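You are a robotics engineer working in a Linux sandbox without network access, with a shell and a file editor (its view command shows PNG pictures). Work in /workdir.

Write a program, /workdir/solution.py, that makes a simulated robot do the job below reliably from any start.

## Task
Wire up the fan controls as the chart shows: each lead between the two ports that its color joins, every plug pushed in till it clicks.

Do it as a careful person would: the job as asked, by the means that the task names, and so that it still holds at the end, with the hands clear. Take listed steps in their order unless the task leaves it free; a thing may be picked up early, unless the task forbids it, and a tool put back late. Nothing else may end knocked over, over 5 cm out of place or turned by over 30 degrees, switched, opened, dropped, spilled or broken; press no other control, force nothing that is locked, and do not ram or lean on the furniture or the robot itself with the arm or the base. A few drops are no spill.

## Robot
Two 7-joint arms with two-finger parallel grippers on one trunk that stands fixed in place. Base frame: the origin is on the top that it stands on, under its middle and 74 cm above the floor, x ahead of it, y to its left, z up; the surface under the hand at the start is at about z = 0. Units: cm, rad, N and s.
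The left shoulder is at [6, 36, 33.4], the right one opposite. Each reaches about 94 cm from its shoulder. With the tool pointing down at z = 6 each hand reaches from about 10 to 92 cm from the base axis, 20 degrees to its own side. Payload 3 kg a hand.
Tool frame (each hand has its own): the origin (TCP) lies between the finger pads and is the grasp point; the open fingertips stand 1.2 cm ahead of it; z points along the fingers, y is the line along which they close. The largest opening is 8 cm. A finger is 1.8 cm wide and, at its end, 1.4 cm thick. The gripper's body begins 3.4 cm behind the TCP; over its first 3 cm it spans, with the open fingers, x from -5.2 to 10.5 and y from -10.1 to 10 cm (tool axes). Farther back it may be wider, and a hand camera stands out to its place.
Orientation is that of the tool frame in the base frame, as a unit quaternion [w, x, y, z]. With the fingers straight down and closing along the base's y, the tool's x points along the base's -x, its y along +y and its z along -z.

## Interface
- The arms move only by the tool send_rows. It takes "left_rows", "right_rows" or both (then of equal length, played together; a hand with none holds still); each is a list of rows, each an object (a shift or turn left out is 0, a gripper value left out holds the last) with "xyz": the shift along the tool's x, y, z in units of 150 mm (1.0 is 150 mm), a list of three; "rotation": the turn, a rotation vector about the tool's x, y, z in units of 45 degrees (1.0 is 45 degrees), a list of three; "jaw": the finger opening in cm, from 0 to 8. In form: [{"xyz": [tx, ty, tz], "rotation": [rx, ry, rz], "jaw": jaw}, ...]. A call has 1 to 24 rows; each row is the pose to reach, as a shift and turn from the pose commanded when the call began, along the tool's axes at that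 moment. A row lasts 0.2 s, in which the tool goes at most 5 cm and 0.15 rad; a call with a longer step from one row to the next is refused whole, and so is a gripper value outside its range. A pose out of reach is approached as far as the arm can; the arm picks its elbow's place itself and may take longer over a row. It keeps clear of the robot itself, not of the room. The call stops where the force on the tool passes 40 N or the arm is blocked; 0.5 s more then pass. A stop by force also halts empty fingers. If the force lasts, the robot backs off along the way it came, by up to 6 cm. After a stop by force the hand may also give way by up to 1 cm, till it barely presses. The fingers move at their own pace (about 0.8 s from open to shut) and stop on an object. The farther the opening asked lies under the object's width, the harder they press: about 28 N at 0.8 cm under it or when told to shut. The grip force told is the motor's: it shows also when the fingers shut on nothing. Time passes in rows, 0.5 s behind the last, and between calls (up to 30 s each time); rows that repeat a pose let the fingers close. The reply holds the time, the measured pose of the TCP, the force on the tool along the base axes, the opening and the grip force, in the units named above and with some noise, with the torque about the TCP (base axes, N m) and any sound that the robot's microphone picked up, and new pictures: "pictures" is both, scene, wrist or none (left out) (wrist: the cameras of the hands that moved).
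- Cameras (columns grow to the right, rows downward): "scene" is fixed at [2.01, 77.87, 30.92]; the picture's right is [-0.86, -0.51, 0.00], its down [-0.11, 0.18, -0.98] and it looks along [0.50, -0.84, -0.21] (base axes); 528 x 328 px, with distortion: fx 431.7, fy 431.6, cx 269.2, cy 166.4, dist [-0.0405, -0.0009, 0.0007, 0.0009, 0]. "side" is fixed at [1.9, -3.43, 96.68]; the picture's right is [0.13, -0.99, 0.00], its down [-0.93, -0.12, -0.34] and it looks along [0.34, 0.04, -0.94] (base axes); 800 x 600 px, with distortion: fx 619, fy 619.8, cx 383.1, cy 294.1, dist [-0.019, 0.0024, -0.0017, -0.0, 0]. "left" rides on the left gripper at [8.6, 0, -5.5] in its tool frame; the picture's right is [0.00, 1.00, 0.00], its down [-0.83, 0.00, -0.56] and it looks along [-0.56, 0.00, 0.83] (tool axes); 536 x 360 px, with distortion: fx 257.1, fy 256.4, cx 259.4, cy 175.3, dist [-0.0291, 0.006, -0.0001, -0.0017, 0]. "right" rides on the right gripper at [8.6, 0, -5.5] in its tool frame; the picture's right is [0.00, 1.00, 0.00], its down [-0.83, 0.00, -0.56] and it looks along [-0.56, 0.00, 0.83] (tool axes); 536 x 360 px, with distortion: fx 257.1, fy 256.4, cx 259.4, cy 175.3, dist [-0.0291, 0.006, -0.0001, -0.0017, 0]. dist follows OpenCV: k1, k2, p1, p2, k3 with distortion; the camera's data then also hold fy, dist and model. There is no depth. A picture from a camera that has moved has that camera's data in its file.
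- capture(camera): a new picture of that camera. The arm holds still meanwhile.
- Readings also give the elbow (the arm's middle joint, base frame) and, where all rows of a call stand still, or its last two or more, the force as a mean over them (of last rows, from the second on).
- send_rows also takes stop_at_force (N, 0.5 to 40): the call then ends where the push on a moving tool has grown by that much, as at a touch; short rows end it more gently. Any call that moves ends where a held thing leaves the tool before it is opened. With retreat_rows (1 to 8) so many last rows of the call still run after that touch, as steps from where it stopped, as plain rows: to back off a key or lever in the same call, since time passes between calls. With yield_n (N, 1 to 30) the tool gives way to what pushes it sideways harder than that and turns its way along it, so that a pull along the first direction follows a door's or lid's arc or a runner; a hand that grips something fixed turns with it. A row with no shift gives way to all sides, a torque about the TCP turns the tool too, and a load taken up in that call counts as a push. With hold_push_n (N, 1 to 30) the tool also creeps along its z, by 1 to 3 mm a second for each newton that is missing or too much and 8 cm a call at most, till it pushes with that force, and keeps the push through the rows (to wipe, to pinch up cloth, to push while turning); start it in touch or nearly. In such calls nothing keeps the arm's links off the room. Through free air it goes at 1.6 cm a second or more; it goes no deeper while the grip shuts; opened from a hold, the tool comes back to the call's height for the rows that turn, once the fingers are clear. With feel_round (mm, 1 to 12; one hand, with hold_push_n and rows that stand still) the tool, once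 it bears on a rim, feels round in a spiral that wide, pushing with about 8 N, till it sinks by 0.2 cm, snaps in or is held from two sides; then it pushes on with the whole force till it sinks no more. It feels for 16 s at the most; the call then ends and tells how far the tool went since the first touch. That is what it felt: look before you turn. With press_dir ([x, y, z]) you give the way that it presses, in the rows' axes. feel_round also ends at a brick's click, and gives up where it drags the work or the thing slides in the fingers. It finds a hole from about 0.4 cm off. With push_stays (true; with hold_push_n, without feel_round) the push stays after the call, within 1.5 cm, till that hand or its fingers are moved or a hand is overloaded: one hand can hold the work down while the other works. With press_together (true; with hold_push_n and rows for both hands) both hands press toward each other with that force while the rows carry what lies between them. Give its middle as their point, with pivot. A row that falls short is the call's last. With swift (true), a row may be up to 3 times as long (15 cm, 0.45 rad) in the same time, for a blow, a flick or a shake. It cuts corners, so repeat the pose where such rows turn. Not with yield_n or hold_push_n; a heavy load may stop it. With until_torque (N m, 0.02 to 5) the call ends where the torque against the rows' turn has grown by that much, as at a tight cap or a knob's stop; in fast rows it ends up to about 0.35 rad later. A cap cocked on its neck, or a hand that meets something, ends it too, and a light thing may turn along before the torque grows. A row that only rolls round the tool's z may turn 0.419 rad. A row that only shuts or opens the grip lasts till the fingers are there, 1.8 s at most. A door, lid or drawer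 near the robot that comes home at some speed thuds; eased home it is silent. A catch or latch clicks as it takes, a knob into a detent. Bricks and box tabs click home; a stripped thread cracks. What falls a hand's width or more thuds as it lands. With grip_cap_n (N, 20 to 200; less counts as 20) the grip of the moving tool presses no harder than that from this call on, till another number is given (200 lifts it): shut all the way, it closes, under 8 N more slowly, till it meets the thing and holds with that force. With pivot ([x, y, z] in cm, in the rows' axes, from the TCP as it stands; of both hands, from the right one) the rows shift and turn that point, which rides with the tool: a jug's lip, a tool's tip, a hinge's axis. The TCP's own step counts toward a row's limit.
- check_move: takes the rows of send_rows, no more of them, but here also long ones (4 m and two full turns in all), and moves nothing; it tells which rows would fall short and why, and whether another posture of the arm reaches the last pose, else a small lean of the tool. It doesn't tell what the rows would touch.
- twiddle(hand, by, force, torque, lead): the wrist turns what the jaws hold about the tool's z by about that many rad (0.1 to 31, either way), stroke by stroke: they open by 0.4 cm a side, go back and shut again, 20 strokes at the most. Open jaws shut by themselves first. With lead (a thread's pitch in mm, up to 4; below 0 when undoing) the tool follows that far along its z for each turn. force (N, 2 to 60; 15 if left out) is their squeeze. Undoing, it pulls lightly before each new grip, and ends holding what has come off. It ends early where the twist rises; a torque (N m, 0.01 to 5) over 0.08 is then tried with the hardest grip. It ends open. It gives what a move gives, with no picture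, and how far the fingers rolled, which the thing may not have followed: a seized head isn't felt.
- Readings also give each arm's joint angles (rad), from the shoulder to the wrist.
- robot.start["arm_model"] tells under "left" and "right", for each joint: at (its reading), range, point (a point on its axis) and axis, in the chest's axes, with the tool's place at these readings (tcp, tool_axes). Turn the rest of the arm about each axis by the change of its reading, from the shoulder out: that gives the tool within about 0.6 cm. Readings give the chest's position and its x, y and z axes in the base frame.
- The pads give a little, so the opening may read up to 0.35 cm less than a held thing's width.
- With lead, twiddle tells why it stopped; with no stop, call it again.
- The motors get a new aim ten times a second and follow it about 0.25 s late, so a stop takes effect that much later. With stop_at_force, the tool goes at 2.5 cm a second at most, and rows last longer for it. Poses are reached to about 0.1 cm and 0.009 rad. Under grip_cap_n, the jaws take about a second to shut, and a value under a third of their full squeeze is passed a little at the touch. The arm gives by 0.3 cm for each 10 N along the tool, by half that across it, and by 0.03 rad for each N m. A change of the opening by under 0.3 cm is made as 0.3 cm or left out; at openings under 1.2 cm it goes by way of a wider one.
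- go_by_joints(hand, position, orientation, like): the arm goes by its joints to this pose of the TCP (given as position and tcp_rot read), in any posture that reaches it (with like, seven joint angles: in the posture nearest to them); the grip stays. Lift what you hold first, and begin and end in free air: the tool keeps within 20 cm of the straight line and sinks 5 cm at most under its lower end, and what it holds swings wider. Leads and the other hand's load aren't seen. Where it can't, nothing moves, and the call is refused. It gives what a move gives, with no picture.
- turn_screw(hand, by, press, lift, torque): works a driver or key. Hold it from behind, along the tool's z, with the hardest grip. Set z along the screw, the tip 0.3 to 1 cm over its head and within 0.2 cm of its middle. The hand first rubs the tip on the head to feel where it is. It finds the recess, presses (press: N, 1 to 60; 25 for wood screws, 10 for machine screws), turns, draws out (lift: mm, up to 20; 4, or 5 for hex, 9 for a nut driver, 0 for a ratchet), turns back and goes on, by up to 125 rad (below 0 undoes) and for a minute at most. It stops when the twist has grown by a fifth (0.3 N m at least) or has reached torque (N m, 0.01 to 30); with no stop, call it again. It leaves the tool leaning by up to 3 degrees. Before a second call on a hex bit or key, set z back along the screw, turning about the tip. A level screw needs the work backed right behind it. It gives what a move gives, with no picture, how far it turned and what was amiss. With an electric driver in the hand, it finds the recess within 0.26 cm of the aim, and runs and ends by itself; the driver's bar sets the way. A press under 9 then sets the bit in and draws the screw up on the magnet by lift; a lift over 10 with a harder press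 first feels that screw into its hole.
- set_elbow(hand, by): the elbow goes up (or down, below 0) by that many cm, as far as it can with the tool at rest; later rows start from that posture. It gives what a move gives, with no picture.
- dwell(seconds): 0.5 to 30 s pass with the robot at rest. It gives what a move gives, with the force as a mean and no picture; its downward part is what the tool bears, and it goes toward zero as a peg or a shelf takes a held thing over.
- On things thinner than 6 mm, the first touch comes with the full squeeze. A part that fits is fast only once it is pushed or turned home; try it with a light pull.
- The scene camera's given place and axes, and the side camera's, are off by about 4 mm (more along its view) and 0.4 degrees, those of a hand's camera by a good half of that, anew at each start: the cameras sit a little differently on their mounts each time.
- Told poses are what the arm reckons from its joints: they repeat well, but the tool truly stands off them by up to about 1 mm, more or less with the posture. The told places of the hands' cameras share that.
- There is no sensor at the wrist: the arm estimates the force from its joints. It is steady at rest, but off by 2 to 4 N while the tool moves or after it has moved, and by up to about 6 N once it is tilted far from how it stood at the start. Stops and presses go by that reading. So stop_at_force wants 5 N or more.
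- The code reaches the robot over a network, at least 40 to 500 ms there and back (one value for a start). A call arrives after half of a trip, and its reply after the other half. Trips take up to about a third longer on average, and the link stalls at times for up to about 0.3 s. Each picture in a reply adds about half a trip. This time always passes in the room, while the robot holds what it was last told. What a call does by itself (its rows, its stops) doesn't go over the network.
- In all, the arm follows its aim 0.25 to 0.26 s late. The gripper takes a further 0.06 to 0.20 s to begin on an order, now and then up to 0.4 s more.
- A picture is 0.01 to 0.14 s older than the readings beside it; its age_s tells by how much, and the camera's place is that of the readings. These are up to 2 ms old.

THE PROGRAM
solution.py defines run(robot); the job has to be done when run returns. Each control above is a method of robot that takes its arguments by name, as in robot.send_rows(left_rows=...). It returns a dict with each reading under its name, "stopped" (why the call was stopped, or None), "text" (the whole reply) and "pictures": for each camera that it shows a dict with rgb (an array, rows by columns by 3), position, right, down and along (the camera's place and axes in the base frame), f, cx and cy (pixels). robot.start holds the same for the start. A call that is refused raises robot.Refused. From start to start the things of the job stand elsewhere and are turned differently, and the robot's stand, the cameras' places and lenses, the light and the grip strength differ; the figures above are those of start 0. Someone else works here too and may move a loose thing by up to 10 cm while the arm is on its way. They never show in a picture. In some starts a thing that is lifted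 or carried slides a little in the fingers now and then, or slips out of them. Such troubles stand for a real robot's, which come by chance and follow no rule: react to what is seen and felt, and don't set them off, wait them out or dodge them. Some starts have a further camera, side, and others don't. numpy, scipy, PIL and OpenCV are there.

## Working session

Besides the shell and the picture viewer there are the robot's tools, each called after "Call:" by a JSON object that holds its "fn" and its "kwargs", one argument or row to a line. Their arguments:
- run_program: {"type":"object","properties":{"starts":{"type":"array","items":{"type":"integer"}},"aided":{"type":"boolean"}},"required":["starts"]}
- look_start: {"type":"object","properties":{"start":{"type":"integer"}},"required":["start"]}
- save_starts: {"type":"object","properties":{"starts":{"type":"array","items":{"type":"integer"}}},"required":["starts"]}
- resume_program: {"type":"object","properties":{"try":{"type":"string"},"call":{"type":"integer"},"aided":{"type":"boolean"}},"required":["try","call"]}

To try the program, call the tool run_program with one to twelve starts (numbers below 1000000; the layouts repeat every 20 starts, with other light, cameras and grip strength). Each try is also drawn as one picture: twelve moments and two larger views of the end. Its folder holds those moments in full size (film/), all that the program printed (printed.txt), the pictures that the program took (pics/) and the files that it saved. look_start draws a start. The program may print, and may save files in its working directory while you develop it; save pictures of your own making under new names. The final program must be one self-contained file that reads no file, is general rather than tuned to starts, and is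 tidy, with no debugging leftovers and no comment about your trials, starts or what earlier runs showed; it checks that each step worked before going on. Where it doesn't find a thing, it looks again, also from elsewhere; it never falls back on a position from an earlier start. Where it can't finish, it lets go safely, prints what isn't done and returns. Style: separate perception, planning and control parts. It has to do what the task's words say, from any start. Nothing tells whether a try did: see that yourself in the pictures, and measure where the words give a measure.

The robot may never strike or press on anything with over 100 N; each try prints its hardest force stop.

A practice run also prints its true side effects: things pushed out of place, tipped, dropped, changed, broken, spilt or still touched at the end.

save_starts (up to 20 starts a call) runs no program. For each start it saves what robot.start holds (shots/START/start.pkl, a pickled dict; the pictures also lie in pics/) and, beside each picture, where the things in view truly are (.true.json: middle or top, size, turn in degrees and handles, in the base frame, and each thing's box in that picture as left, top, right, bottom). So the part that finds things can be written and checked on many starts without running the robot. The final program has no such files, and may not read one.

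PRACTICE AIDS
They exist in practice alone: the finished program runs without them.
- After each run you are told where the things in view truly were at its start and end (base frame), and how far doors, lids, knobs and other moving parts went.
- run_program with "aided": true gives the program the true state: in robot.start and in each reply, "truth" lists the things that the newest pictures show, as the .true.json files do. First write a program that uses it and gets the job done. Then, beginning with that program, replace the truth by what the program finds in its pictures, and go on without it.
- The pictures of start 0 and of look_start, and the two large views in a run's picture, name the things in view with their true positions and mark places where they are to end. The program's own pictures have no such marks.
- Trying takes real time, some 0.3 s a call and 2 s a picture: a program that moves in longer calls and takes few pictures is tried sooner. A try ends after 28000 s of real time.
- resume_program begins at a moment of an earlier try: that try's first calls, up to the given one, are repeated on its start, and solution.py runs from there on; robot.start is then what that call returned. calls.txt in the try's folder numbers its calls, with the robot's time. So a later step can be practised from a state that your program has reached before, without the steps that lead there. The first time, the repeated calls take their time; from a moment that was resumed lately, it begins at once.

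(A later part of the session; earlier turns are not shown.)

```bash
cd /workdir; wc -l src/*.py; cat src/00_head.py; cat src/20_planning.py
```

```text
  129 src/00_head.py
  514 src/10_perception.py
  695 src/20_planning.py
  426 src/30_control.py
   89 src/90_debug.py
 1853 total
"""Wire up the fan controls as the chart shows.

The hand cameras find the ports, the chart and the plugs. Each plug is taken
from above near its rear end, turned pin down and pushed into a port of its
colour till it clicks. Lengths are in cm, angles in rad and forces in N.
"""
from contextlib import suppress
from copy import copy
from dataclasses import dataclass, field, replace
from itertools import product

import cv2
import numpy as np
from scipy import ndimage
from scipy.optimize import least_squares
from scipy.spatial.transform import Rotation

rad = np.radians
X, Y, Z = np.eye(3)

# The parts' sizes.
PLUG_RADIUS = 0.65
PLUG_HALF = 1.3                 # half the length of a plug's body
PIN = 0.9
BOOT = 1.0
CABLE_RADIUS = 0.2
BOX_TOP = 3.2
PORT_TOP = 3.4
BOX_HALF_DEPTH = 3.5
PORT_PITCH = 5.0
CHART_HALF_WIDTH = 21.0
CHART_LENGTH = 30.4
CHART_DEPTH = 19.3
CHART_SLOPE = rad(59)

# The ports as the chart lists them: the row from left to right, then the lamp.
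PORT_NAMES = ("supply OUT", "wall LINE", "wall FAN", "wall LIGHT", "receiver LIGHT IN",
              "receiver FAN IN", "receiver LIGHT OUT", "receiver FAN OUT", "motor POWER",
              "lamp POWER")
# Each box: its first port, its last port and how far it reaches past them.
BOXES = ((0, 0, 3.5), (1, 3, 2.5), (4, 7, 2.5), (8, 8, 3.0), (9, 9, 3.0))
COLOURS = ("red", "black", "blue", "green", "yellow")


# ----------------------------------------------------------------------------
# Geometry
# ----------------------------------------------------------------------------

def unit(vector):
    return np.asarray(vector, float) / np.linalg.norm(vector)


def heading(angle):
    return np.array([np.cos(angle), np.sin(angle), 0.0])


def bearing(vector):
    return np.arctan2(vector[1], vector[0])


def wrap(angle):
    return (angle + np.pi) % (2 * np.pi) - np.pi


def across(axis):
    """Two unit vectors at right angles to the axis and to each other."""
    first = unit(np.cross(axis, Z if abs(axis[2]) < 0.8 else X))
    return first, np.cross(axis, first)


def grid(*ranges):
    return np.array(list(product(*ranges)), float)


def box_distance(points, low, high):
    """Signed distance from points to a box that lies along their axes."""
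    gap = np.maximum(np.subtract(low, points), np.subtract(points, high))
    return np.linalg.norm(np.maximum(gap, 0), axis=-1) + np.minimum(gap.max(axis=-1), 0)


@dataclass
class Plug:
    colour: str
    centre: np.ndarray
    axis: np.ndarray            # from the cable towards the pin
    match: float = 0.0

    @property
    def tip(self):
        return self.centre + (PLUG_HALF + PIN) * self.axis

    @property
    def rear(self):
        return self.centre - PLUG_HALF * self.axis

    @property
    def slant(self):
        """For a plug in the tool's frame, its angle to the fingers."""
        return np.arctan2(-self.axis[0], self.axis[2])


@dataclass
class Chart:
    foot: np.ndarray            # the middle of the board's lower edge
    yaw: float

    @property
    def axes(self):
        """Rows: away from the robot, to the left, up."""
        return np.array([heading(self.yaw), heading(self.yaw + np.pi / 2), Z])

    def face(self, left, up):
        """Points on the board, so far left of its middle and so far up its slope."""
        left, up = np.broadcast_arrays(left, up)
        local = np.stack([up * np.cos(CHART_SLOPE), left, up * np.sin(CHART_SLOPE)], axis=-1)
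        return self.foot + local @ self.axes

    def corners(self):
        sides = (-CHART_HALF_WIDTH, CHART_HALF_WIDTH)
        board = grid(sides, (0, CHART_LENGTH))
        base = self.foot + grid((CHART_DEPTH,), sides, (0,)) @ self.axes
        return np.vstack([self.face(*board.T), base])

    def distance(self, points):
        ahead, left, up = np.moveaxis((points - self.foot) @ self.axes.T, -1, 0)
        front = up * np.cos(CHART_SLOPE) - ahead * np.sin(CHART_SLOPE)
        body = np.maximum.reduce([front, up - CHART_LENGTH * np.sin(CHART_SLOPE), -ahead])
        side = np.abs(left) - CHART_HALF_WIDTH
        return np.where(np.minimum(body, side) > 0, np.hypot(body, side), np.maximum(body, side))


# ----------------------------------------------------------------------------
# Planning
#
# A pose is (x, y, z, yaw, lean). At yaw 0 and lean 0 the fingers point down and the
# camera is on the robot's side; lean tips the fingers towards the camera's side.
# ----------------------------------------------------------------------------

CAMERA = np.array([8.6, 0, -5.5])
LOOK_DOWN = rad(34)             # the lean at which the camera looks straight down
GRIP_ANGLE = rad(72)            # between the fingers and a held plug
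GRIP_REAR = np.array([0.88, 0, 0.62])   # a held plug's rear end, in the tool's frame
GRIP_OPENING = 2.1
TRAVEL_HEIGHT = 26.0
TETHER = 27.0                   # how far apart the two plugs of a lead may be carried
SPAN = 24.0                     # how far from a port the free plug of its lead is laid
HANG_HEIGHT = 43.0              # held this high, a lead hangs clear of the fittings
TOUCH_HEIGHT = 34.0             # held this high, it stands on its lower plug
HANG_BACK = 6.0                 # how far behind the fingers it hangs
WALLS = (72.5, -53.5)           # the table's far edge and its right edge
SIDES = {"left": 1, "right": -1}


def attitude(pose):
    """The tool's axes as columns, for one pose or many."""
    yaw, lean = pose[..., 3], pose[..., 4]
    cy, sy, cl, sl = np.cos(yaw), np.sin(yaw), np.cos(lean), np.sin(lean)
    rows = [[-cy * cl, -sy, -cy * sl], [-sy * cl, cy, -sy * sl], [sl, 0 * sl, -cl]]
    return np.moveaxis(np.array(rows), (0, 1), (-2, -1))


def pose_with(tool_point, place, yaw, lean):
    """The pose that brings a point of the tool to that place."""
    pose = np.array([0, 0, 0, yaw, lean], float)
    pose[:3] = place - attitude(pose) @ tool_point
    return pose


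def shifted(pose, shift, yaw=0.0, lean=0.0):
    return pose + np.append(shift, (yaw, lean))


def fill_in(poses, step=3.0, turn=0.11):
    """The poses with as many between them as keep the steps that short."""
    path = [np.asarray(poses[0], float)]
    for goal in poses[1:]:
        change = goal - path[-1]
        count = int(max(np.linalg.norm(change[:3]) / step, np.linalg.norm(change[3:]) / turn)) + 1
        path += list(path[-1] + np.outer(np.arange(1, count + 1) / count, change))


def yaw_for(side, yaw):
    """The same yaw within the turn that this arm's wrist can make."""
    middle = -side * rad(100)
    return middle + wrap(yaw - middle)


def nominal_hold(colour):
    axis = np.array([-np.sin(GRIP_ANGLE), 0, np.cos(GRIP_ANGLE)])
    return Plug(colour, GRIP_REAR + PLUG_HALF * axis, axis)


def grip_pose(side, plug):
    dip = np.clip(np.arcsin(-plug.axis[2]), 0, None)
    return pose_with(GRIP_REAR, plug.rear, yaw_for(side, bearing(plug.axis)),
                     dip + GRIP_ANGLE - np.pi / 2)


def tips_down(place, yaw, lean):
    """The pose in which the fingertips all but touch the table at that place."""
    height = 0.9 * abs(np.sin(lean)) + 0.08
    return pose_with(np.array([0, 0, 1.2]), np.append(place[:2], height), yaw, lean)


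def seat_pose(hold, port, yaw, tilt=0.0):
    """The pose in which the held plug is home in the port."""
    return pose_with(hold.tip, port - PIN * Z, yaw, hold.slant - tilt)


class Chain:
    """An arm's kinematics. Like the robot, it follows a path with the least joint motion."""

    def __init__(self, start, hand):
        model, chest = start["arm_model"][hand], np.array(start["chest axes"]).T
        self.side = SIDES[hand]
        self.home, self.limits = np.array(model["at"]), np.array(model["range"])
        self.points = np.array(model["point"]) @ chest.T + start["chest position"]
        self.axes = np.array([unit(chest @ axis) for axis in model["axis"]])
        self.tcp = chest @ model["tcp"] + start["chest position"]
        self.tool = chest @ np.array(model["tool_axes"]).T
        self.crosses = np.array([np.cross(np.eye(3), axis) for axis in self.axes])
        self.rest = self.solve(np.array([0, -1.1, 0, 2.5, 0, 1.8, 0]), park_pose(self.side))

    def forward(self, joints):
        """The tool's place and axes, and each joint's point and axis."""
        angles = (joints - self.home)[:, None, None]
        turns = (np.eye(3) + np.sin(angles) * self.crosses
                 + (1 - np.cos(angles)) * self.crosses @ self.crosses)
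        turn, shift, points, axes = np.eye(3), np.zeros(3), np.empty((7, 3)), np.empty((7, 3))
        for i in range(7):
            points[i], axes[i] = turn @ self.points[i] + shift, turn @ self.axes[i]
            turn = turn @ turns[i]
            shift = points[i] - turn @ self.points[i]
        return turn @ self.tcp + shift, turn @ self.tool, points, axes

    def solve(self, joints, pose):
        """The joints nearest to these that reach the pose well within their limits, or None."""
        goal = attitude(pose)
        if -self.side * pose[3] > rad(215):
            return None
        for _ in range(8):
            tcp, tool, points, axes = self.forward(joints)
            twist = goal @ tool.T
            twist = (twist - twist.T)[(2, 0, 1), (1, 2, 0)] / 2
            error = np.concatenate([(pose[:3] - tcp) / 100, twist])
            if np.abs(error).max() < 4e-3:
                slack = np.minimum(joints - self.limits[:, 0], self.limits[:, 1] - joints)
                return joints if slack.min() > 0.07 and slack[3] > 0.08 and joints[3] > 0.7 else None
            jacobian = np.vstack([np.cross(axes, tcp - points).T / 100, axes.T])
            joints = joints + jacobian.T @ np.linalg.solve(jacobian @ jacobian.T + 1e-4 * np.eye(6), error)
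        return None

    def balls(self, joints):
        """Balls (x, y, z, radius) that cover the arm from its foot to its wrist."""
        _, _, points, axes = self.forward(joints)
        shoulder, elbow, wrist = points[0], points[3], points[5]
        back = axes[4] * np.sign(axes[4] @ (elbow - wrist))
        inner = -self.side * axes[5]
        parts = [(wrist, 5), (wrist + 8 * inner, 5), (wrist + 9 * (back + inner), 3.5),
                 (wrist + 17 * back + 5 * inner, 5), (wrist + 23 * back, 6), (wrist + 31 * back, 6),
                 (elbow + 4 * axes[3], 6.5), (elbow - 4 * axes[3], 6.5),
                 ((shoulder + points[2]) / 2, 8), (shoulder, 11), (shoulder - 15 * Z, 8),
                 (shoulder - 29 * Z, 11)]
        return np.array([(*centre, radius) for centre, radius in parts])


# Points (x, y, z, room to keep) on the hand, its camera, the box under it and the wrist.
HAND = np.vstack([
    grid((-2.2, 2.2), np.linspace(-10.1, 10.1, 9), (-3.4, -5.6, -7.8, -10), (0.25,)),
    grid((-5.4,), np.linspace(-3, 3, 6), np.linspace(-4.65, -8.4, 8), (0.4,)),
    grid((9.7,), (-1.6, 0, 1.6), (-5.0,), (0.3,)), grid((11.1, 7.6), (-1.6, 0, 1.6), (-6.8,), (0.3,)),
    grid((0,), (-7, 7), (-12.5,), (3.0,)),
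    [(5, 0, -7.5, 1.5), (0, 0, -13.5, 4.8), (0, 0, -17, 4.8), (0, 0, -21, 5.2), (0, 0, -24.7, 5.3)]])


def finger_points(opening):
    sides = np.array([-1, 1])[:, None]
    return np.vstack([
        grid((-0.9, 0, 0.9), (sides * (opening / 2 + np.array([0.1, 1.4]))).ravel(), (1.2,), (0.3,)),
        grid((-1.1, 1.1), (sides * (opening / 2 + 2.0)).ravel(), (-1.2,), (0.2,))])


class Room:
    """What the arm must keep clear of."""

    def __init__(self, balls, ports=None, chart=None, filled=()):
        self.balls, self.ports, self.chart, self.filled = balls, ports, chart, list(filled)

    def with_filled(self, port):
        return Room(self.balls, self.ports, self.chart, self.filled + [port])

    def with_plugs(self, plugs):
        balls = [np.append(plug.centre + along * plug.axis, PLUG_RADIUS)
                 for plug in plugs for along in (-0.9, 0, 0.9)]
        return Room([*self.balls, *balls], self.ports, self.chart, self.filled)

    def without(self, port):
        return Room(self.balls, self.ports, self.chart, set(self.filled) - {port})

    def distance(self, points, off_chart=0.5):
        x, y, z = np.moveaxis(points, -1, 0)
        gaps = [z, WALLS[0] - x, y - WALLS[1], np.hypot(x, y) - 5,
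                box_distance(points, (-6, -6, 0), (9, 6, 10))]
        low, high = points.reshape(-1, 3).min(axis=0), points.reshape(-1, 3).max(axis=0)
        gaps += [np.linalg.norm(points - ball[:3], axis=-1) - ball[3] for ball in self.balls
                 if box_distance(ball[:3], low, high) < ball[3] + 8]
        if self.chart is not None:
            gaps.append(self.chart.distance(points) - off_chart)
        if self.ports is not None:
            gaps += self._fittings(points)
        return np.minimum.reduce(gaps)

    def _fittings(self, points):
        def post(centre, radius, height):
            side = np.linalg.norm(points[..., :2] - centre[:2], axis=-1) - radius
            above = points[..., 2] - height
            return np.where(np.minimum(side, above) > 0, np.hypot(side, above), np.maximum(side, above))

        left = unit(self.ports[0] - self.ports[8])
        axes = np.array([np.cross(left, Z), left, Z])
        local, ports = points @ axes.T, self.ports @ axes.T
        gaps = [box_distance(local, ports[last] - (BOX_HALF_DEPTH, reach, 9),
                             ports[first] + (BOX_HALF_DEPTH, reach, 0)) for first, last, reach in BOXES]
        motor, lamp = self.ports[8] - 7.4 * left, self.ports[9] - 6.8 * left
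        gaps += [post(motor, 4.5, 4.3), post(motor, 1.0, 5.6), post(lamp, 4.2, 2.6), post(lamp, 3.0, 4.6)]
        return gaps + [post(self.ports[port], PLUG_RADIUS + 0.5, BOX_TOP + 5) for port in self.filled]

    def hand_room(self, poses, opening, hold=None):
        """For each pose, the room left round the hand; below zero it touches something."""
        def placed(parts):
            return poses[:, None, :3] + parts[:, :3] @ attitude(poses).transpose(0, 2, 1)

        poses, fingers = np.atleast_2d(poses), finger_points(opening)
        body = np.vstack([HAND] + ([np.append(hold.tip, 0.2)] if hold else []))
        room = (self.distance(placed(body)) - body[:, 3]).min(axis=1)
        tips = (self.distance(placed(fingers) + PLUG_RADIUS * Z, 0) - fingers[:, 3]).min(axis=1)
        return np.where(tips < 0, np.minimum(room, tips), room)


@dataclass
class Mover:
    """An arm in a posture, for trying out paths."""
    chain: Chain
    joints: np.ndarray
    pose: np.ndarray

    def after(self, room, poses, opening=GRIP_OPENING, hold=None):
        """The arm after it has gone through the poses; None if it can't or would touch something."""
        path = fill_in([self.pose, *poses], step=2.0, turn=0.08)
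        rooms = room.hand_room(path, opening, hold)
        if rooms[1:].min() < min(rooms[0] - 0.1, 0):
            return None
        joints, balls = self.joints, []
        for pose in [*path[2:-1:2], path[-1]]:
< truncated lines 362-529 >
..., seat)
        paths = [laying + path for path in carry_paths(wait, move.other_end)]
        path, there = mover.first(room, paths, 1.3, hold)
        seated = there and there.after(room, [hover, seat], 1.3)
        if seated and seated.first(room, retreat_paths(seat)[:4])[0]:
            return path, seat
    return None, None


def plan_unplugging(mover, room, move):
    """The way in to a seated plug, and the arm holding it; (None, None) if there is none."""
    seats = free_seats(mover.chain.side, room, nominal_hold(move.plug.colour), move.port)
    for _, seat in rank_seats(seats, move.mate)[:20:2]:
        for path in retreat_paths(seat)[:4]:
            _, there = mover.route(room, path[-1])
            path = [*path[::-1], seat]
            holding = there and there.after(room, path[1:], 2.6)
            if holding:
                return path, holding
    return None, None


@dataclass
class Scene:
    """What is known of the work."""
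    ports: np.ndarray
    wiring: tuple               # the colour that belongs in each port
    chart: Chart
    filled: set = field(default_factory=set)
    plugs: list = field(default_factory=list)       # the loose ones
    views: list = field(default_factory=list)
    tried: list = field(default_factory=list)       # (kind of move, colour, place)

    def ports_of(self, colour):
        return [port for port, wanted in enumerate(self.wiring) if wanted == colour]

    def anchor(self, colour):
        """Where the lead leaves its seated plug, if it has one."""
        for port in self.ports_of(colour):
            if port in self.filled:
                return self.ports[port] + (2 * PLUG_HALF + BOOT) * Z
        return None

    def mate(self, plug):
        return next((other for other in self.plugs
                     if other.colour == plug.colour and other is not plug), None)

    def others(self, plug):
        return [other for other in self.plugs if other is not plug]

    def failures(self, kind, plug):
        """How often this kind of move was tried on the plug and left it where it is."""
        return sum(entry[:2] == (kind, plug.colour) and np.linalg.norm(entry[2] - plug.centre) < 1.5
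                   for entry in self.tried)

    def beside_chart(self, plug):
        """Whether the plug lies past the chart's corner, so that its lead may run under that."""
        ahead, left, _ = self.chart.axes @ (plug.centre - self.chart.foot)
        return ahead > -1.2 and abs(left) > CHART_HALF_WIDTH

    def delay(self, plug):
        """A cost that puts the leads in order: the one begun, those on top, those near the row."""
        if self.anchor(plug.colour) is not None:
            return -6.0
        mate = self.mate(plug)
        if mate is None:
            return 6.0
        ahead = (plug.centre[0] + mate.centre[0]) / 2 - self.ports[:-1, 0].mean()
        return (0.15 * ahead + 2.5 * (not shows_whole(self.views, plug, mate))
                + 12 * self.beside_chart(mate))


@dataclass
class Move:
    """One thing to do with a plug.

    "seat" takes a loose plug to a port, and "reseat" a seated one out and back in; both lay
    the lead's other plug down on the way, if that is loose. "push" and "drag" bring a plug
    to where it can be taken.
    """
    kind: str
    cost: float
    plug: Plug
    port: int = None
    mate: np.ndarray = None         # where the lead's other plug lies, if it is loose
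    other_end: np.ndarray = None    # where that one will be once this one is seated
    stroke: list = None             # the poses of a push or a drag
    opening: float = 0.0
    hand: str = ""


def pick_rooms(room, plugs):
    """For each plug, the room left round a hand that takes it."""
    grips = np.array([grip_pose(1, plug) for plug in plugs])
    return np.minimum(room.hand_room(grips, GRIP_OPENING),
                      room.hand_room(grips + (0, 0, 3.5, 0, 0), GRIP_OPENING))


def awkwardness(scene, room, colour, place, angle):
    """A cost for a plug's coming to lie about so: how hard it may then be to take."""
    place = np.append(place[:2], PLUG_RADIUS)
    likely = [Plug(colour, place + shift, heading(angle + turn))
              for shift in (0 * X, 1.2 * X, -1.2 * X, 2.4 * X, -2.4 * X, 2 * Y, -2 * Y)
              for turn in rad((-18, 0, 18))]
    near = sum(max(1 - np.linalg.norm(other.centre - place) / 6.5, 0)
               for other in scene.plugs if other.colour != colour)
    return 4 * np.mean(pick_rooms(room, likely) < 0) + 5 * near


def resting_places(scene, room, colour, other_end):
    """Places before the row for a plug that points away from its lead's other end, with costs."""
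    for angle in rad(np.arange(-120, 121, 6)):
        place = np.append((other_end + SPAN * heading(angle))[:2], PLUG_RADIUS)
        if scene.ports[:-1, 0].mean() + 9 < place[0] < scene.chart.foot[0] - 4:
            yield awkwardness(scene, room, colour, place, angle), place


def landings(scene, room, port):
    """The best places for a lead's second plug while its first goes to this port, with costs."""
    colour, target = scene.wiring[port], scene.ports[port]
    seats = free_seats(1, room, nominal_hold(colour), port)
    if not seats:
        return []
    onward = bearing(scene.ports[sum(scene.ports_of(colour)) - port] - target)
    options = []
    for cost, place in resting_places(scene, room.with_filled(port), colour, target):
        twist = abs(bearing(place - target) - 2 * onward)     # too much of it coils the finished lead
        options.append((cost + rank_seats(seats, place)[0][0] + 1.5 * max(twist - rad(150), 0), place))
    return sorted(options, key=lambda option: option[0])[:3]


def shuts_out(scene, room, port):
    """Whether a plug in this port would leave no way into another empty port."""
    hold, after = nominal_hold(""), room.with_filled(port)
    return any(not free_seats(1, after, hold, other)
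               for other in range(len(scene.ports)) if other != port and other not in scene.filled
               and np.linalg.norm(scene.ports[other] - scene.ports[port]) < 20)


def seating_moves(scene, plug, ports, places):
    anchor, mate = scene.anchor(plug.colour), scene.mate(plug)
    cost = min(3 * clutter(scene.views, grip_pose(1, plug), GRIP_OPENING, 0.3), 3)
    for port in ports:
        if anchor is not None:
            yield Move("seat", cost, plug, port, other_end=anchor)
            continue
        start = mate.centre if mate else plug.centre - 30 * plug.axis
        for extra, place in places[port]:
            yield Move("seat", cost + extra + 0.02 * np.linalg.norm(place - start), plug, port, start, place)


def reseating_moves(scene, room, port):
    """Ways to lay a begun lead's loose plug down anew, by taking its seated one out."""
    colour, room = scene.wiring[port], room.without(port)
    seated = Plug(colour, scene.ports[port] + PLUG_HALF * Z, -Z)
    mate = scene.mate(seated)
    start = mate.centre if mate else scene.ports[port] + 15 * X
    for extra, place in landings(scene, room, port):
        yield Move("reseat", extra + (-1.5 if mate else 4), seated, port, start, place)


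def pushing_moves(scene, room, plug):
    """Pushes with shut fingers that bring the plug to where it can be taken."""
    level = unit(plug.axis * (1, 1, 0))
    others = [colour for colour in COLOURS if colour != plug.colour]
    for sense, length in product((-1, 1), (2.5, 4, 6, 8, 11)):
        way = sense * np.cross(Z, level)
        risk = awkwardness(scene, room, plug.colour, plug.centre + length * way, bearing(level))
        if risk > 2.5:
            continue
        swept = (plug.centre * (1, 1, 0) + CABLE_RADIUS * Z
                 + grid(np.arange(-1.4, 1.5, 0.4), np.arange(0.7, length + 2.6, 0.2)) @ [level, way])
        piled = 0.08 * (cable_cover(scene.views, swept, others) > 0.6).sum()
        for flip, lean in product((0, np.pi), (-12, 0, 15)):
            start = tips_down(plug.centre - 0.3 * level - (PLUG_RADIUS + 1.25) * way,
                              bearing(way) + flip, rad(lean))
            stroke = [start, shifted(start, (length + 0.35) * way)]
            if room.hand_room(fill_in([shifted(start, 5 * Z), *stroke]), 0).min() > 0:
                yield Move("push", 1.8 + 0.6 * risk + 2 * piled + 0.05 * length + 0.01 * abs(lean)
                           + 3 * clutter(scene.views, start, 0), plug, stroke=stroke)


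def loose_grips(scene, room, plug):
    """Grips from whichever side is free, good enough for dragging: cost, pose, opening and skew."""
    grips = []
    skews = wrap(2 * (scene.chart.yaw + rad(np.arange(0, 180, 10)) - bearing(plug.axis))) / 2
    for skew, flip, lean in product(skews[abs(skews) < rad(63)], (0, np.pi), rad((0, -15, 15, -31, 30))):
        grip = tips_down(plug.centre, bearing(plug.axis) + skew + flip, lean)
        opening = GRIP_OPENING + 0.2 + 3.4 * abs(np.sin(skew))
        if room.hand_room([grip, shifted(grip, 4 * Z)], opening).min() > 0:
            cost = 1.3 * abs(skew) + 0.7 * abs(lean) + min(2 * clutter(scene.views, grip, opening), 2)
            grips.append((cost, grip, opening, skew))
    return sorted(grips, key=lambda option: option[0])


def dragging_moves(scene, room, plug):
    """Drags that bring the plug to where it can be taken."""
    angle, anchor = bearing(plug.axis), scene.anchor(plug.colour)
    grips = loose_grips(scene, room, plug)
    places = []
    for place in grid(scene.chart.foot[0] - np.array([9, 11, 13.5]), plug.centre[1] + np.arange(-9, 10, 3), (0,)):
        far = np.linalg.norm((place - plug.centre)[:2])
        if far > 3 and (anchor is None or np.linalg.norm(place - anchor) < TETHER):
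            places.append((awkwardness(scene, room, plug.colour, place, angle) + 0.04 * far, place))
    best = [sorted(options, key=lambda option: option[0])[:count] for options, count in ((grips, 6), (places, 3))]
    for (cost, grip, opening, skew), (extra, place) in product(*best):
        end = shifted(grip, (place - plug.centre) * (1, 1, 0) + 0.15 * Z, yaw=-skew)
        halfway = shifted(grip, (end[:3] - grip[:3]) / 2)
        for lift in (2, 6):
            stroke = [grip, *(shifted(pose, lift * Z) for pose in (grip, halfway, end)), end]
            if room.hand_room(fill_in(stroke), opening).min() > 0:
                yield Move("drag", 2.0 + cost + 0.6 * extra + 0.1 * lift, plug, stroke=stroke, opening=opening)
                break


def possible_moves(scene):
    room = Room([], scene.ports, scene.chart, scene.filled)
    empty = [port for port in range(len(scene.ports)) if port not in scene.filled]
    ready = [port for port in empty if not shuts_out(scene, room, port)]
    places = {port: landings(scene, room, port) for port in ready if scene.anchor(scene.wiring[port]) is None}
    for plug in scene.plugs:
        around, ports = room.with_plugs(scene.others(plug)), scene.ports_of(plug.colour)
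        options = []
        free = pick_rooms(around, [plug])[0] > 0 and not scene.beside_chart(plug)
        if free:
            options += seating_moves(scene, plug, [port for port in ports if port in ready], places)
        crowded = clutter(scene.views, grip_pose(1, plug), GRIP_OPENING, 0.3) > 0.5
        if (not free or crowded or scene.failures("seat", plug)) and plug.centre[2] < 2.2:
            for moves in (pushing_moves, dragging_moves):
                options += sorted(moves(scene, around, plug), key=lambda move: move.cost)[:8]
        delay = scene.delay(plug) + 8 * any(port in empty and port not in ready for port in ports)
        for move in options:
            yield replace(move, cost=move.cost + delay + 2 * (move.kind == "push" and scene.beside_chart(plug)))
    for port in scene.filled:
        if sum(scene.ports_of(scene.wiring[port])) - port in empty:
            yield from reseating_moves(scene, room, port)


def plan_taking(mover, room, plug):
    """The pose to look at the plug from, and the arm holding it; (None, None) if it can't."""
    grip = grip_pose(mover.chain.side, plug)
    for look in close_poses(grip):
        _, there = mover.route(room, look)
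        holding = there and there.after(room, [shifted(grip, 3.5 * Z), grip])
        if holding:
            return look, holding
    return None, None


def plan_carrying(mover, room, hold, move):
    """For a plug just gripped, the whole way to its port and the seat pose; else (None, None)."""
    if move.kind == "reseat":
        lifts = [[shifted(mover.pose, 6 * Z), shifted(mover.pose, 14 * Z + 5 * heading(mover.pose[3]), lean=-0.6)]]
    else:
        lifts = lift_paths(mover.pose, move.other_end if move.mate is None else None)
    lift, lifted = mover.first(room, lifts, 1.3)
    path, seat = plan_seating(lifted, room, hold, move) if lift else (None, None)
    return path and lift + path, seat


def plan_laying_down(scene, mover, room, hold, other_end):
    """A way to put the held plug down where it can be taken again, or None."""
    places = sorted(resting_places(scene, room, hold.colour, other_end),
                    key=lambda option: option[0] + 0.05 * np.linalg.norm(option[1] - mover.pose[:3]))
    for _, place in places[:8]:
        yaw = yaw_for(mover.chain.side, bearing(place - other_end))
        down = pose_with(hold.centre, place + 0.3 * Z, yaw, hold.slant - np.pi / 2)
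        above = shifted(down, 13 * Z - 3 * heading(yaw), lean=rad(25))
        path = [shifted(mover.pose, np.clip(14 - mover.pose[2], 0, 6) * Z), above, shifted(down, 2.5 * Z), down]
        if mover.after(room, path, GRIP_OPENING):
            return path
    return None


def stroke_for(side, stroke):
    """The stroke within the turn of this arm's wrist."""
    return [shifted(pose, 0 * Z, yaw_for(side, stroke[0][3]) - stroke[0][3]) for pose in stroke]


def is_feasible(move, mover, room):
    if move.stroke:
        stroke = stroke_for(mover.chain.side, move.stroke)
        _, there = mover.route(room, shifted(stroke[0], 8 * Z), move.opening)
        return bool(there and there.after(room, stroke, move.opening))
    if move.kind == "reseat":
        room = room.without(move.port)
        _, holding = plan_unplugging(mover, room, move)
    else:
        _, holding = plan_taking(mover, room, move.plug)
    return bool(holding and plan_carrying(holding, room, nominal_hold(move.plug.colour), move)[0])


def choose_move(scene, arms):
    """The cheapest move that an arm can make. arms: hand -> (Mover, Room), the ready one first."""
    moves = [replace(move, cost=move.cost + 2.5 * scene.failures(move.kind, move.plug))
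             for move in possible_moves(scene) if scene.failures(move.kind, move.plug) < 4]
    for move in sorted(moves, key=lambda move: move.cost):
        yaw = wrap(move.stroke[0][3] if move.stroke else bearing(move.plug.axis))
        for hand in sorted(arms, key=lambda hand: rad(25) < SIDES[hand] * yaw):
            if is_feasible(move, *arms[hand]):
                return replace(move, hand=hand)
    return None
```

```bash
cd /workdir; sed -n 228,405p src/20_planning.py
```

```text
            if joints is None:
                return None
            balls.append(self.chain.balls(joints)[:8])
        balls = np.array(balls)
        if (room.distance(balls[..., :3]) - balls[..., 3]).min() < 0.5:
            return None
        return Mover(self.chain, joints, path[-1])

    def first(self, room, paths, opening=GRIP_OPENING, hold=None):
        """The first of the paths that is free, and the arm after it; else (None, None)."""
        for path in paths:
            mover = self.after(room, path, opening, hold)
            if mover:
                return path, mover
        return None, None

    def route(self, room, goal, opening=GRIP_OPENING):
        """A free way to the goal that passes over the leads, and the arm after it."""
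        def raised(pose, height, lean=None):
            return np.array([*pose[:2], max(pose[2], height), pose[3], pose[4] if lean is None else lean])

        middle = np.array([40, -5 * self.chain.side, 30, (self.pose[3] + goal[3]) / 2, 0])
        up, down = raised(self.pose, TRAVEL_HEIGHT), raised(goal, TRAVEL_HEIGHT)
        paths = [[up, down, goal], [up, middle, down, goal],
                 [raised(self.pose, TRAVEL_HEIGHT, 0), middle, raised(goal, TRAVEL_HEIGHT, 0), goal],
                 [raised(self.pose, 18), middle, raised(goal, 18), goal]]
        return self.first(room, paths, opening)


def park_pose(side):
    return np.array([26, 37 * side, 50, 0, 0], float)


def survey_poses(side):
    """From where the camera sees the whole work area, each part at least twice."""
    return [pose_with(CAMERA, (42, -17 * side, 38), rad(20) * side, LOOK_DOWN),
            pose_with(CAMERA, (35, 0, 38), 0, LOOK_DOWN - rad(6)),
            pose_with(CAMERA, (42, 20 * side, 38), 0, LOOK_DOWN)]


def search_poses(side):
    """From where the camera sees past the work area's edges and beside the chart."""
    return [pose_with(CAMERA, place, rad(yaw), rad(lean)) for place, yaw, lean in
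            (((44, 36 * side, 34), -30 * side, 0), ((30, 30 * side, 36), 0, 34),
             ((26, 0, 36), -40 * side, 20), ((44, -30 * side, 34), -20 * side, 0),
             ((36, -22 * side, 34), -80 * side, 10))]


def calibration_poses(side, ports):
    """Two nearer views of the ports from other sides than the survey's."""
    middle = ports[4]
    return [pose_with(CAMERA, middle + (4, 4 * side, 30), -rad(90) * side, rad(15)),
            pose_with(CAMERA, middle + (8, -12 * side, 28), -rad(165) * side, rad(20))]


def close_poses(grip):
    """Poses from which to look at a plug before taking it, the best first."""
    target = grip[:3] * (1, 1, 0) + max(grip[2] - 1.4, 0) * Z
    return [pose_with(CAMERA, target - back * heading(grip[3]) + height * Z, grip[3], rad(lean))
            for back, height, lean in ((1, 19, 22), (4, 19, 10), (7, 18, 0), (1, 25, 22), (9, 22, -5))]


def footprint(pose, opening, reach=0.0):
    """Points just over the ground under the fingertips."""
    sides = np.array([-1, 1])[:, None] * np.arange(opening / 2 - reach, opening / 2 + 1.55, 0.15)
    local = grid(np.arange(-1.0, 1.01, 0.2), sides.ravel(), (1.2,))
    return pose[:3] + local @ attitude(pose).T


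def clutter(views, pose, opening, reach=0.0):
    """How much of other leads lies where the fingers come down, as an area."""
    points = footprint(pose, opening, reach)
    points[:, 2] = max(points[:, 2].min(), CABLE_RADIUS) + 0.05
    return 0.03 * (cable_cover(views, points) > 0.6).sum()


def hover_poses(seat):
    """Where the held plug waits before the port, and where its pin is just over it."""
    return shifted(seat, 7.5 * Z - 0.2 * heading(seat[3])), shifted(seat, (PIN + 0.4) * Z)


def retreat_paths(seat):
    """Ways out from a seated plug: straight back first, then to either side."""
    away, left = heading(seat[3]), heading(seat[3] + np.pi / 2)
    return [[shifted(seat, back * away + rise * Z, lean=-rad(less)),
             shifted(seat, (back + 7) * away + aside * left + (rise + 9) * Z, lean=-rad(20)),
             shifted(seat, (back + 10) * away + aside * left + (rise + 18) * Z, lean=-rad(45))]
            for aside in (0, 7, -7)
            for back, rise, less in ((5, 1.6, 0), (4, 2.0, 3), (3, 2.2, 6), (2.4, 2.5, 9))]


def free_seats(side, room, hold, port):
    """The poses in which there is room to seat the held plug, each with a cost."""
    yaws = yaw_for(side, rad(np.arange(-75, 76, 5)))
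    options = []
    for tilt in (0, 4, -4):
        seats = np.array([seat_pose(hold, room.ports[port], yaw, rad(tilt)) for yaw in yaws])
        rooms = np.min([room.hand_room(seats + np.append(lift * Z, (0, 0)), 1.3) for lift in (0, 1.6)], axis=0)
        options += [(0.5 * abs(seat[3]) + 0.1 * abs(tilt) + 1.5 * max(0.6 - space, 0), seat)
                    for seat, space in zip(seats, rooms) if space > 0.02]
    return options


def rank_seats(options, towards):
    """The seats, the best first, for a lead that runs to that point: the hand shouldn't cross it."""
    def crossing(seat):
        return 1.2 * max(rad(75) - abs(wrap(bearing(towards - seat[:3]) - seat[3])), 0)

    return sorted(((cost + crossing(seat), seat) for cost, seat in options), key=lambda option: option[0])


def laying_path(start, mate, place, seat):
    """Lift the lead till it hangs, stand its other plug on the place and tip that over."""
    apart = wrap(bearing(place - seat[:3]) - seat[3])
    yaw = seat[3] - np.sign(apart) * max(np.pi / 2 - abs(apart), 0)
    lifted = np.array([*(0.3 * start[:2] + 0.7 * mate[:2]), HANG_HEIGHT, start[3], 0])
    over = np.array([*(place + HANG_BACK * heading(yaw))[:2], HANG_HEIGHT, yaw, 0])
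    tipped = np.array([*(0.4 * over[:2] + 0.6 * seat[:2]), 0.8 * TOUCH_HEIGHT, yaw, rad(20)])
    return [lifted, over, shifted(over, (TOUCH_HEIGHT - HANG_HEIGHT) * Z), tipped]


def carry_paths(wait, tether):
    """Ways to where a plug waits before its port, within reach of its lead's other end."""
    for height, back, lean in ((3, 8, 30), (0, 9, 30), (0, 5, 20), (8, 9, 35), (8, 3, 30)):
        before = shifted(wait, back * heading(wait[3]) + height * Z, lean=-rad(lean))
        before[:3] = within(before[:3], tether, TETHER)
        yield [before, wait]


def within(point, anchor, reach):
    """The nearest point at the same height that is within reach of the anchor."""
    offset = (point - anchor) * (1, 1, 0)
    room = np.sqrt(max(reach**2 - (point[2] - anchor[2])**2, 25))
    return point - offset * max(1 - room / max(np.linalg.norm(offset), 1e-6), 0)


def lift_paths(grip, anchor=None):
    """Ways up from the grip, to where the camera sees the held plug before the table."""
    back = -heading(grip[3])
    for height, lean in ((10, 15), (10, -5), (15, 15), (6, -15)):
        top = np.array([*(grip[:3] + 2 * back + height * Z), grip[3], rad(lean)])
        if anchor is not None:
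            top[:3] = within(top[:3], anchor, TETHER)
        yield [shifted(grip, 0.5 * back + 3.5 * Z), top]


def rising_paths(pose):
    """Ways up from the table: straight up first."""
    return [[shifted(pose, 3 * Z), shifted(pose, 10 * Z + shift)]
            for shift in (0 * X, -4 * X, 4 * X, 4 * Y, -4 * Y)]


def settle_seat(mover, room, hold, port, yaw):
    """The seat pose near that yaw for the plug as it is now held, or None."""
    for tilt, turn in product((0, 3, -3, 6, -6, 9), (0, 10, -10)):
        seat = seat_pose(hold, room.ports[port], yaw + rad(turn), rad(tilt))
        if mover.after(room, [shifted(seat, 5 * Z), seat], 1.3):
            return seat
    return None


def plan_seating(mover, room, hold, move):
    """The way to the move's port and the seat pose for a lifted plug; (None, None) if there is none."""
    seats = rank_seats(free_seats(mover.chain.side, room, hold, move.port), move.other_end)
    for _, seat in seats[:6] + seats[6:30:4]:
        wait, hover = hover_poses(seat)
        laying = [] if move.mate is None else laying_path(mover.pose, move.mate, move.other_end, seat)
        paths = [laying + path for path in carry_paths(wait, move.other_end)]
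        path, there = mover.first(room, paths, 1.3, hold)
        seated = there and there.after(room, [hover, seat], 1.3)
        if seated and seated.first(room, retreat_paths(seat)[:4])[0]:
            return path, seat
    return None, None


def plan_unplugging(mover, room, move):
    """The way in to a seated plug, and the arm holding it; (None, None) if there is none."""
    seats = free_seats(mover.chain.side, room, nominal_hold(move.plug.colour), move.port)
```

```bash
cd /workdir; cat src/30_control.py
```

```text
# ----------------------------------------------------------------------------
# Control
# ----------------------------------------------------------------------------

GUARD = 12                      # the push at which a careful move stops
# Where to try for a hole, along the fingers and across them.
SEARCH = ((0, 0), (0.18, 0), (-0.18, 0), (0, 0.18), (0, -0.18), (0.38, 0), (-0.38, 0))


class Setback(Exception):
    """A step didn't work; the job goes on from a fresh look."""


class Arm:
    """One arm, with its gripper and its camera."""

    def __init__(self, job, hand):
        self.job, self.hand, self.side = job, hand, SIDES[hand]
        self.chain = Chain(job.readings, hand)
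        self.mount = self.tint = None

    def read(self, name):
        return np.array(self.job.readings[f"{self.hand}_{name}"], float)

    @property
    def axes(self):
        return Rotation.from_quat(np.roll(self.read("tcp_rot"), -1)).as_matrix()

    @property
    def pose(self):
        axes = self.axes
        yaw = yaw_for(self.side, bearing(axes[:, 1]) - np.pi / 2)
        return np.array([*self.read("position"), yaw, np.arctan2(axes[2, 0], -axes[2, 2])])

    @property
    def mover(self):
        return Mover(self.chain, self.read("joint angles"), self.pose)

    def send(self, rows, **options):
        self.job.note(self.job.robot.send_rows(**{f"{self.hand}_rows": rows}, **options))
        return self.job.readings["stopped"]

    def rows_to(self, poses):
        position, axes = self.read("position"), self.axes
        return [{"xyz": list((pose[:3] - position) @ axes / 15),
                 "rotation": list(Rotation.from_matrix(axes.T @ attitude(pose)).as_rotvec() / rad(45))}
                for pose in poses]

    def follow(self, poses, opening=None, step=4.0, turn=0.11, **options):
        """Go through the poses in free air."""
        path = fill_in([self.pose, *poses], step, turn)[1:]
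        for first in range(0, len(path), 22):
            part = path[first:first + 22]
            rows = self.rows_to(part)
            if opening is not None:
                rows[0]["jaw"] = opening
            stopped = self.send(rows, **options)
            error = self.pose - part[-1]
            if stopped or np.linalg.norm(error[:3]) > 0.6 or np.abs(wrap(error[3:])).max() > 0.04:
                raise Setback(f"the {self.hand} arm was held up: {stopped or 'it fell short'}")

    def creep(self, poses, step=2.0, force=GUARD):
        """Go slowly through the poses, and stop at a touch."""
        self.follow(poses, step=step, turn=0.08, stop_at_force=force)

    def feel(self, pose, step=0.4):
        """Go slowly to the pose, or till the hand touches something twice."""
        for _ in range(2):
            with suppress(Setback):
                return self.creep([pose], step, 8)

    def nudge(self, shift, count=2):
        """Shift the commanded pose, whatever the hand bears on."""
        return self.send([{"xyz": list(shift @ self.axes / 15)}] * count)

    @property
    def holds_plug(self):
        return 1.0 < self.read("width") < 1.4

    def in_hand(self, plug):
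        """The plug in the tool's frame, once the fingers have shut on it."""
        return Plug(plug.colour, (plug.centre - self.read("position")) @ self.axes * (1, 0, 1),
                    unit(plug.axis @ self.axes * (1, 0, 1)))

    def set_jaw(self, opening):
        self.send([{"jaw": opening}])
        return float(self.read("width"))

    def look(self):
        picture = self.job.robot.capture(camera=self.hand)["pictures"][self.hand]
        view = View(picture, self.read("position"), self.axes, float(self.read("width")), self.tint)
        if self.mount is not None:
            view.remount(self.mount)
        return view


class Job:
    def __init__(self, robot):
        self.robot, self.readings = robot, robot.start
        self.arms = {hand: Arm(self, hand) for hand in SIDES}
        self.arm = self.arms["left"]
        self.cameras = [np.append(picture["position"], 9) for name, picture
                        in robot.start["pictures"].items() if name not in SIDES]
        self.scene = None
        self.sounds = ""

    def note(self, reply):
        self.readings = reply
        self.sounds += str(reply.get("heard") or "")

    def room(self, arm=None, parked=False):
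        """What this arm must keep clear of, the other one being where it is or parked."""
        other = next(each for each in self.arms.values() if each is not (arm or self.arm))
        joints = other.chain.rest if parked else other.read("joint angles")
        tcp, tool, _, _ = other.chain.forward(joints)
        hand = [np.append(tcp + tool @ point, 7) for point in ((0, -6, -5), (0, 6, -5), (6, 0, -6), (0, 0, -22))]
        balls = [*self.cameras, *other.chain.balls(joints), *hand]
        scene = self.scene
        return Room(balls, scene.ports, scene.chart, scene.filled) if scene else Room(balls)

    def travel(self, goal, opening=None):
        width = opening if opening is not None else float(self.arm.read("width"))
        path, _ = self.arm.mover.route(self.room(), goal, width)
        if path is None:
            raise Setback(f"the {self.arm.hand} arm finds no free way")
        self.arm.follow(path, opening)

    def park(self, arm):
        """Take the arm out of the other's way, into the same posture each time."""
        ups = [np.array([*arm.pose[:2], max(arm.pose[2], height), *arm.pose[3:]]) for height in (36, 30)]
        path, _ = arm.mover.first(self.room(arm), [[up] for up in ups], 8)
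        with suppress(Setback):
            arm.follow(path or ups[-1:], 8)
        goal = park_pose(arm.side)
        self.note(self.robot.go_by_joints(
            hand=arm.hand, position=list(goal[:3]), like=list(arm.chain.rest),
            orientation=list(np.roll(Rotation.from_matrix(attitude(goal)).as_quat(), 1))))

    def use(self, hand):
        if self.arm.hand != hand:
            self.park(self.arm)
            self.arm = self.arms[hand]

    def views_from(self, poses, opening=8):
        views = []
        for pose in sorted(poses, key=lambda pose: pose[1], reverse=self.arm.pose[1] > 0):
            if self.arm.mover.route(self.room(), pose)[0]:
                self.travel(pose, opening)
                views.append(self.arm.look())
        return views

    def get_ready(self):
        """Find the ports and the chart, read the chart and get to know both cameras."""
        for arm in self.arms.values():
            self.park(arm)
        views = self.views_from(survey_poses(self.arm.side))
        ports, chart = find_ports(views), find_chart(views)
        if ports is None or chart is None:
            views += self.views_from(search_poses(self.arm.side))
            ports, chart = find_ports(views), find_chart(views)
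        if ports is None or chart is None:
            raise Setback("the ports or the chart can't be found")
        self.scene = Scene(ports, (), chart)
        self.learn_camera(views)
        self.scene.wiring = self.read_wiring()
        self.use("right")
        self.learn_camera(self.views_from(survey_poses(self.arm.side)))

    def learn_camera(self, views):
        arm, scene = self.arm, self.scene
        arm.tint = np.median([view.table_tint for view in views], axis=0)
        views = views + self.views_from(calibration_poses(arm.side, scene.ports))
        arm.mount, scene.ports = calibrate(views, scene.ports)

    def read_wiring(self):
        chart = self.scene.chart
        for back, aside, height, lean in ((9, 0, 38, 0), (14, 3, 38, -8), (6, -3, 42, 5), (18, 0, 34, -18)):
            place = chart.foot + (-back, aside, height)
            for view in self.views_from([pose_with(CAMERA, place, 0, rad(lean))]):
                wiring = read_chart(view, find_chart([view], chart) or chart)
                if wiring:
                    return wiring
        raise Setback("the chart can't be read")

    def survey(self, thorough=False):
        """Look at the whole work: the chart, the seated plugs and the loose ones."""
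        scene, side = self.scene, self.arm.side
        self.park(self.arm)
        views = self.views_from(survey_poses(side) + (search_poses(side) if thorough else []))
        scene.chart = find_chart(views, scene.chart) or find_chart(views) or scene.chart
        for view in views:
            view.hide(scene.chart.corners())
        scene.filled = {port for port in scene.filled
                        if shows_plug(views, scene.wiring[port], scene.ports[port])}
        scene.views, scene.plugs = views, []
        for colour in COLOURS:
            ports = scene.ports_of(colour)
            seats = [scene.ports[port] + PLUG_HALF * Z for port in ports if port in scene.filled]
            if len(seats) < 2:
                scene.plugs += find_plugs(views, colour, seats)[:2 - len(seats)]

    def take(self, plug):
        """Look at the plug from close by and grip it. Returns how it is held."""
        arm, room = self.arm, self.room()
        look, _ = plan_taking(arm.mover, room, plug)
        if look is None:
            raise Setback("the plug is out of reach")
        self.travel(look, GRIP_OPENING)
        views = [arm.look()]
        plug = self.refind(views + self.scene.views, plug)
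        above = shifted(grip_pose(arm.side, plug), 3.5 * Z)
        if not arm.mover.after(room, [above]):
            raise Setback("there is no room over the plug")
        arm.creep([above])
        plug = self.refind([arm.look()] + views, plug)
        grip = grip_pose(arm.side, plug)
        if room.hand_room(grip, GRIP_OPENING)[0] < -0.35:
            raise Setback("there is no room round the plug")
        self.come_down(grip)
        return self.grip(plug)

    def refind(self, views, plug):
        """The plug as the first of the views, a fresh one, and the others show it."""
        found = refit(views, plug)
        if fit_plug(views[:1], found, rounds=(0.0,)).match < 0.55:
            raise Setback("the plug is no longer where it was")
        return settled(found)

    def come_down(self, pose):
        self.arm.creep([shifted(pose, 2.2 * Z)])
        self.arm.feel(pose)
        if self.arm.pose[2] > pose[2] + 0.5:
            raise Setback("the fingers came down on something")

    def grip(self, plug):
        width = self.arm.set_jaw(0)
        if not self.arm.holds_plug:
            raise Setback(f"the fingers shut at {width:.2f} cm, which is not the plug")
        return self.arm.in_hand(plug)

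    def unplug(self, move):
        """Grip a seated plug and pull it out. Returns how it is held."""
        arm = self.arm
        path, _ = plan_unplugging(arm.mover, self.room().without(move.port), move)
        if path is None:
            raise Setback("the seated plug is out of reach")
        self.travel(path[0], 2.6)
        arm.creep(path[1:], step=1.0)
        hold = self.grip(move.plug)
        free = arm.read("force")[2]
        while arm.pose[2] < path[-1][2] + PIN + 0.4:
            if arm.nudge(0.2 * Z) or free - arm.read("force")[2] > 33 or not arm.holds_plug:
                arm.nudge(0.018 * (arm.read("force")[2] - free) * Z)
                raise Setback("the plug doesn't come out")
        self.scene.filled.discard(move.port)
        return hold

    def connect(self, move):
        """Take the plug, carry it to its port and push it home; if that fails, lay it down."""
        arm = self.arm
        hold = self.unplug(move) if move.kind == "reseat" else self.take(move.plug)
        other_end = move.other_end if move.mate is None else move.mate
        try:
            path, seat = plan_carrying(arm.mover, self.room(), hold, move)
            if path is None:
                raise Setback("the plug can't be brought to its port as it is held")
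            for pose in path:
                arm.creep([pose])
                if pose[2] >= HANG_HEIGHT:
                    other_end = move.other_end
            hold = self.look_at_hold(hold, move.port)
            self.push_home(hold, move.port, seat[3])
        except Setback:
            if arm.holds_plug and arm.pose[2] > 2.5:
                self.lay_down(hold, other_end)
            raise
        self.scene.filled.add(move.port)

    def look_at_hold(self, hold, port):
        """See how the plug now sits in the fingers, and where just the port's hole is."""
        arm, ports = self.arm, self.scene.ports
        views = [arm.look()]
        hole = find_hole(views[0], ports[port])
        if hole is not None:
            ports[port] = hole
        arm.creep([shifted(arm.pose, 2.2 * heading(arm.pose[3]) + 0.7 * Z)])
        hold = find_held(views + [arm.look()], hold)
        if not arm.holds_plug:
            raise Setback("the plug has slipped out")
        return hold

    def push_home(self, hold, port, yaw):
        arm = self.arm
        seat = settle_seat(arm.mover, self.room(), hold, port, yaw)
        if seat is None:
            raise Setback("the plug has turned too far in the fingers")
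        ahead, left = heading(seat[3]), heading(seat[3] + np.pi / 2)
        self.sounds = ""
        arm.creep([shifted(seat, 5 * Z)])
        for along, aside in SEARCH:
            arm.creep([hover_poses(shifted(seat, along * ahead + aside * left))[1]], step=0.5)
            if self.press(seat[2]):
                return
            arm.follow([shifted(arm.pose, 0.6 * Z)])
        raise Setback("the plug didn't click")

    def press(self, home):
        """Push down in small steps till the click, then ease off. False if there is none."""
        arm = self.arm
        free, touch, push = arm.read("force")[2], None, 0.0
        while "snap" not in self.sounds:
            stopped = arm.nudge(-0.15 * Z)
            height, push = arm.pose[2] - home, arm.read("force")[2] - free
            beside = touch is not None and push > 9 and height > max(touch - 0.06, 0.4)
            if stopped or beside or push > 33 or height < -0.7:
                break
            if touch is None and push > 2.5:
                touch = height
        clicked = "snap" in self.sounds
        if clicked:
            arm.nudge(-0.12 * Z)
        arm.nudge(0.018 * max(arm.read("force")[2] - free, 0) * Z)
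        return clicked

    def lay_down(self, hold, other_end):
        path = plan_laying_down(self.scene, self.arm.mover, self.room(), hold, other_end)
        if path:
            with suppress(Setback):
                self.arm.creep(path[:-1])
                self.arm.feel(path[-1])

    def sweep(self, move):
        """Push a plug aside with the shut fingertips, or grip it and drag it there."""
        arm = self.arm
        stroke = stroke_for(arm.side, move.stroke)
        self.travel(shifted(stroke[0], 8 * Z), move.opening)
        shift = (self.refind([arm.look()] + self.scene.views, move.plug).centre - move.plug.centre) * (1, 1, 0)
        start = shifted(stroke[0], shift)
        if self.room().hand_room(start, move.opening)[0] < -0.35:
            raise Setback("there is no room round the plug")
        self.come_down(start)
        if move.kind == "push":
            arm.feel(shifted(stroke[1], shift + (arm.pose[2] - start[2]) * Z), step=0.5)
            arm.creep([shifted(arm.pose, 0.5 * unit(stroke[0][:3] - stroke[1][:3]) + 0.3 * Z)])
        elif arm.set_jaw(0) > 0.9:
            with suppress(Setback):
                arm.creep(stroke[1:-1], force=8)
            arm.feel(np.array([*arm.pose[:2], stroke[-1][2], *arm.pose[3:]]))
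            arm.set_jaw(min(float(arm.read("width")) + 1.2, 8))

    def let_go(self):
        """Open the fingers if they hold something and draw the hand clear; back up where it snags."""
        arm, room = self.arm, self.room()
        if 0.2 < arm.read("width") < 1.9:
            arm.set_jaw(2.4)
        start, opening = arm.pose, float(arm.read("width"))
        if start[2] > 20:
            return
        paths = (retreat_paths(start) if start[4] > rad(45) else []) + rising_paths(start)
        paths = [path for path in paths if arm.mover.after(room, path, opening)] or paths[-1:]
        for path in paths[::max(len(paths) // 4, 1)]:
            try:
                return arm.creep(path)
            except Setback:
                arm.feel(path[0], step=1.0)
        arm.creep(paths[0], force=30)

    def next_move(self):
        arms = {self.arm.hand: (self.arm.mover, self.room())}
        for hand, arm in self.arms.items():
            arms.setdefault(hand, (arm.mover, self.room(arm, parked=True)))
        return choose_move(self.scene, arms)

    def step(self, idle):
        """Look at the work and make one move. False if there is none to make."""
        scene = self.scene
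        self.survey(thorough=idle)
        if not idle and len(scene.filled) + len(scene.plugs) < len(PORT_NAMES):
            self.survey(thorough=True)
        if self.done:
            return True
        move = self.next_move()
        if move is None:
            self.use("left" if self.arm.hand == "right" else "right")
            return False
        self.use(move.hand)
        scene.tried.append((move.kind, move.plug.colour, move.plug.centre))
        try:
            self.sweep(move) if move.stroke else self.connect(move)
        finally:
            self.let_go()
        return True

    @property
    def done(self):
        return self.scene is not None and len(self.scene.filled) == len(PORT_NAMES)

    def work(self):
        self.get_ready()
        idle = 0
        for _ in range(50):
            checking = self.done
            try:
                idle = 0 if self.step(idle > 0) else idle + 1
            except (Setback, self.robot.Refused) as setback:
                print(f"Trying again: {setback}")
            if idle > 2 or (checking and self.done):
                return


def run(robot):
    job = Job(robot)
    try:
        job.work()
    except (Setback, robot.Refused) as problem:
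        print(f"Stopped: {problem}")
    try:
        job.let_go()
        job.park(job.arm)
    except (Setback, robot.Refused) as problem:
        print(f"The arm isn't parked: {problem}")
    filled = job.scene.filled if job.scene else set()
    missing = [name for port, name in enumerate(PORT_NAMES) if port not in filled]
    print("Not plugged in: " + ", ".join(missing) if missing else "All five leads are plugged in.")
```

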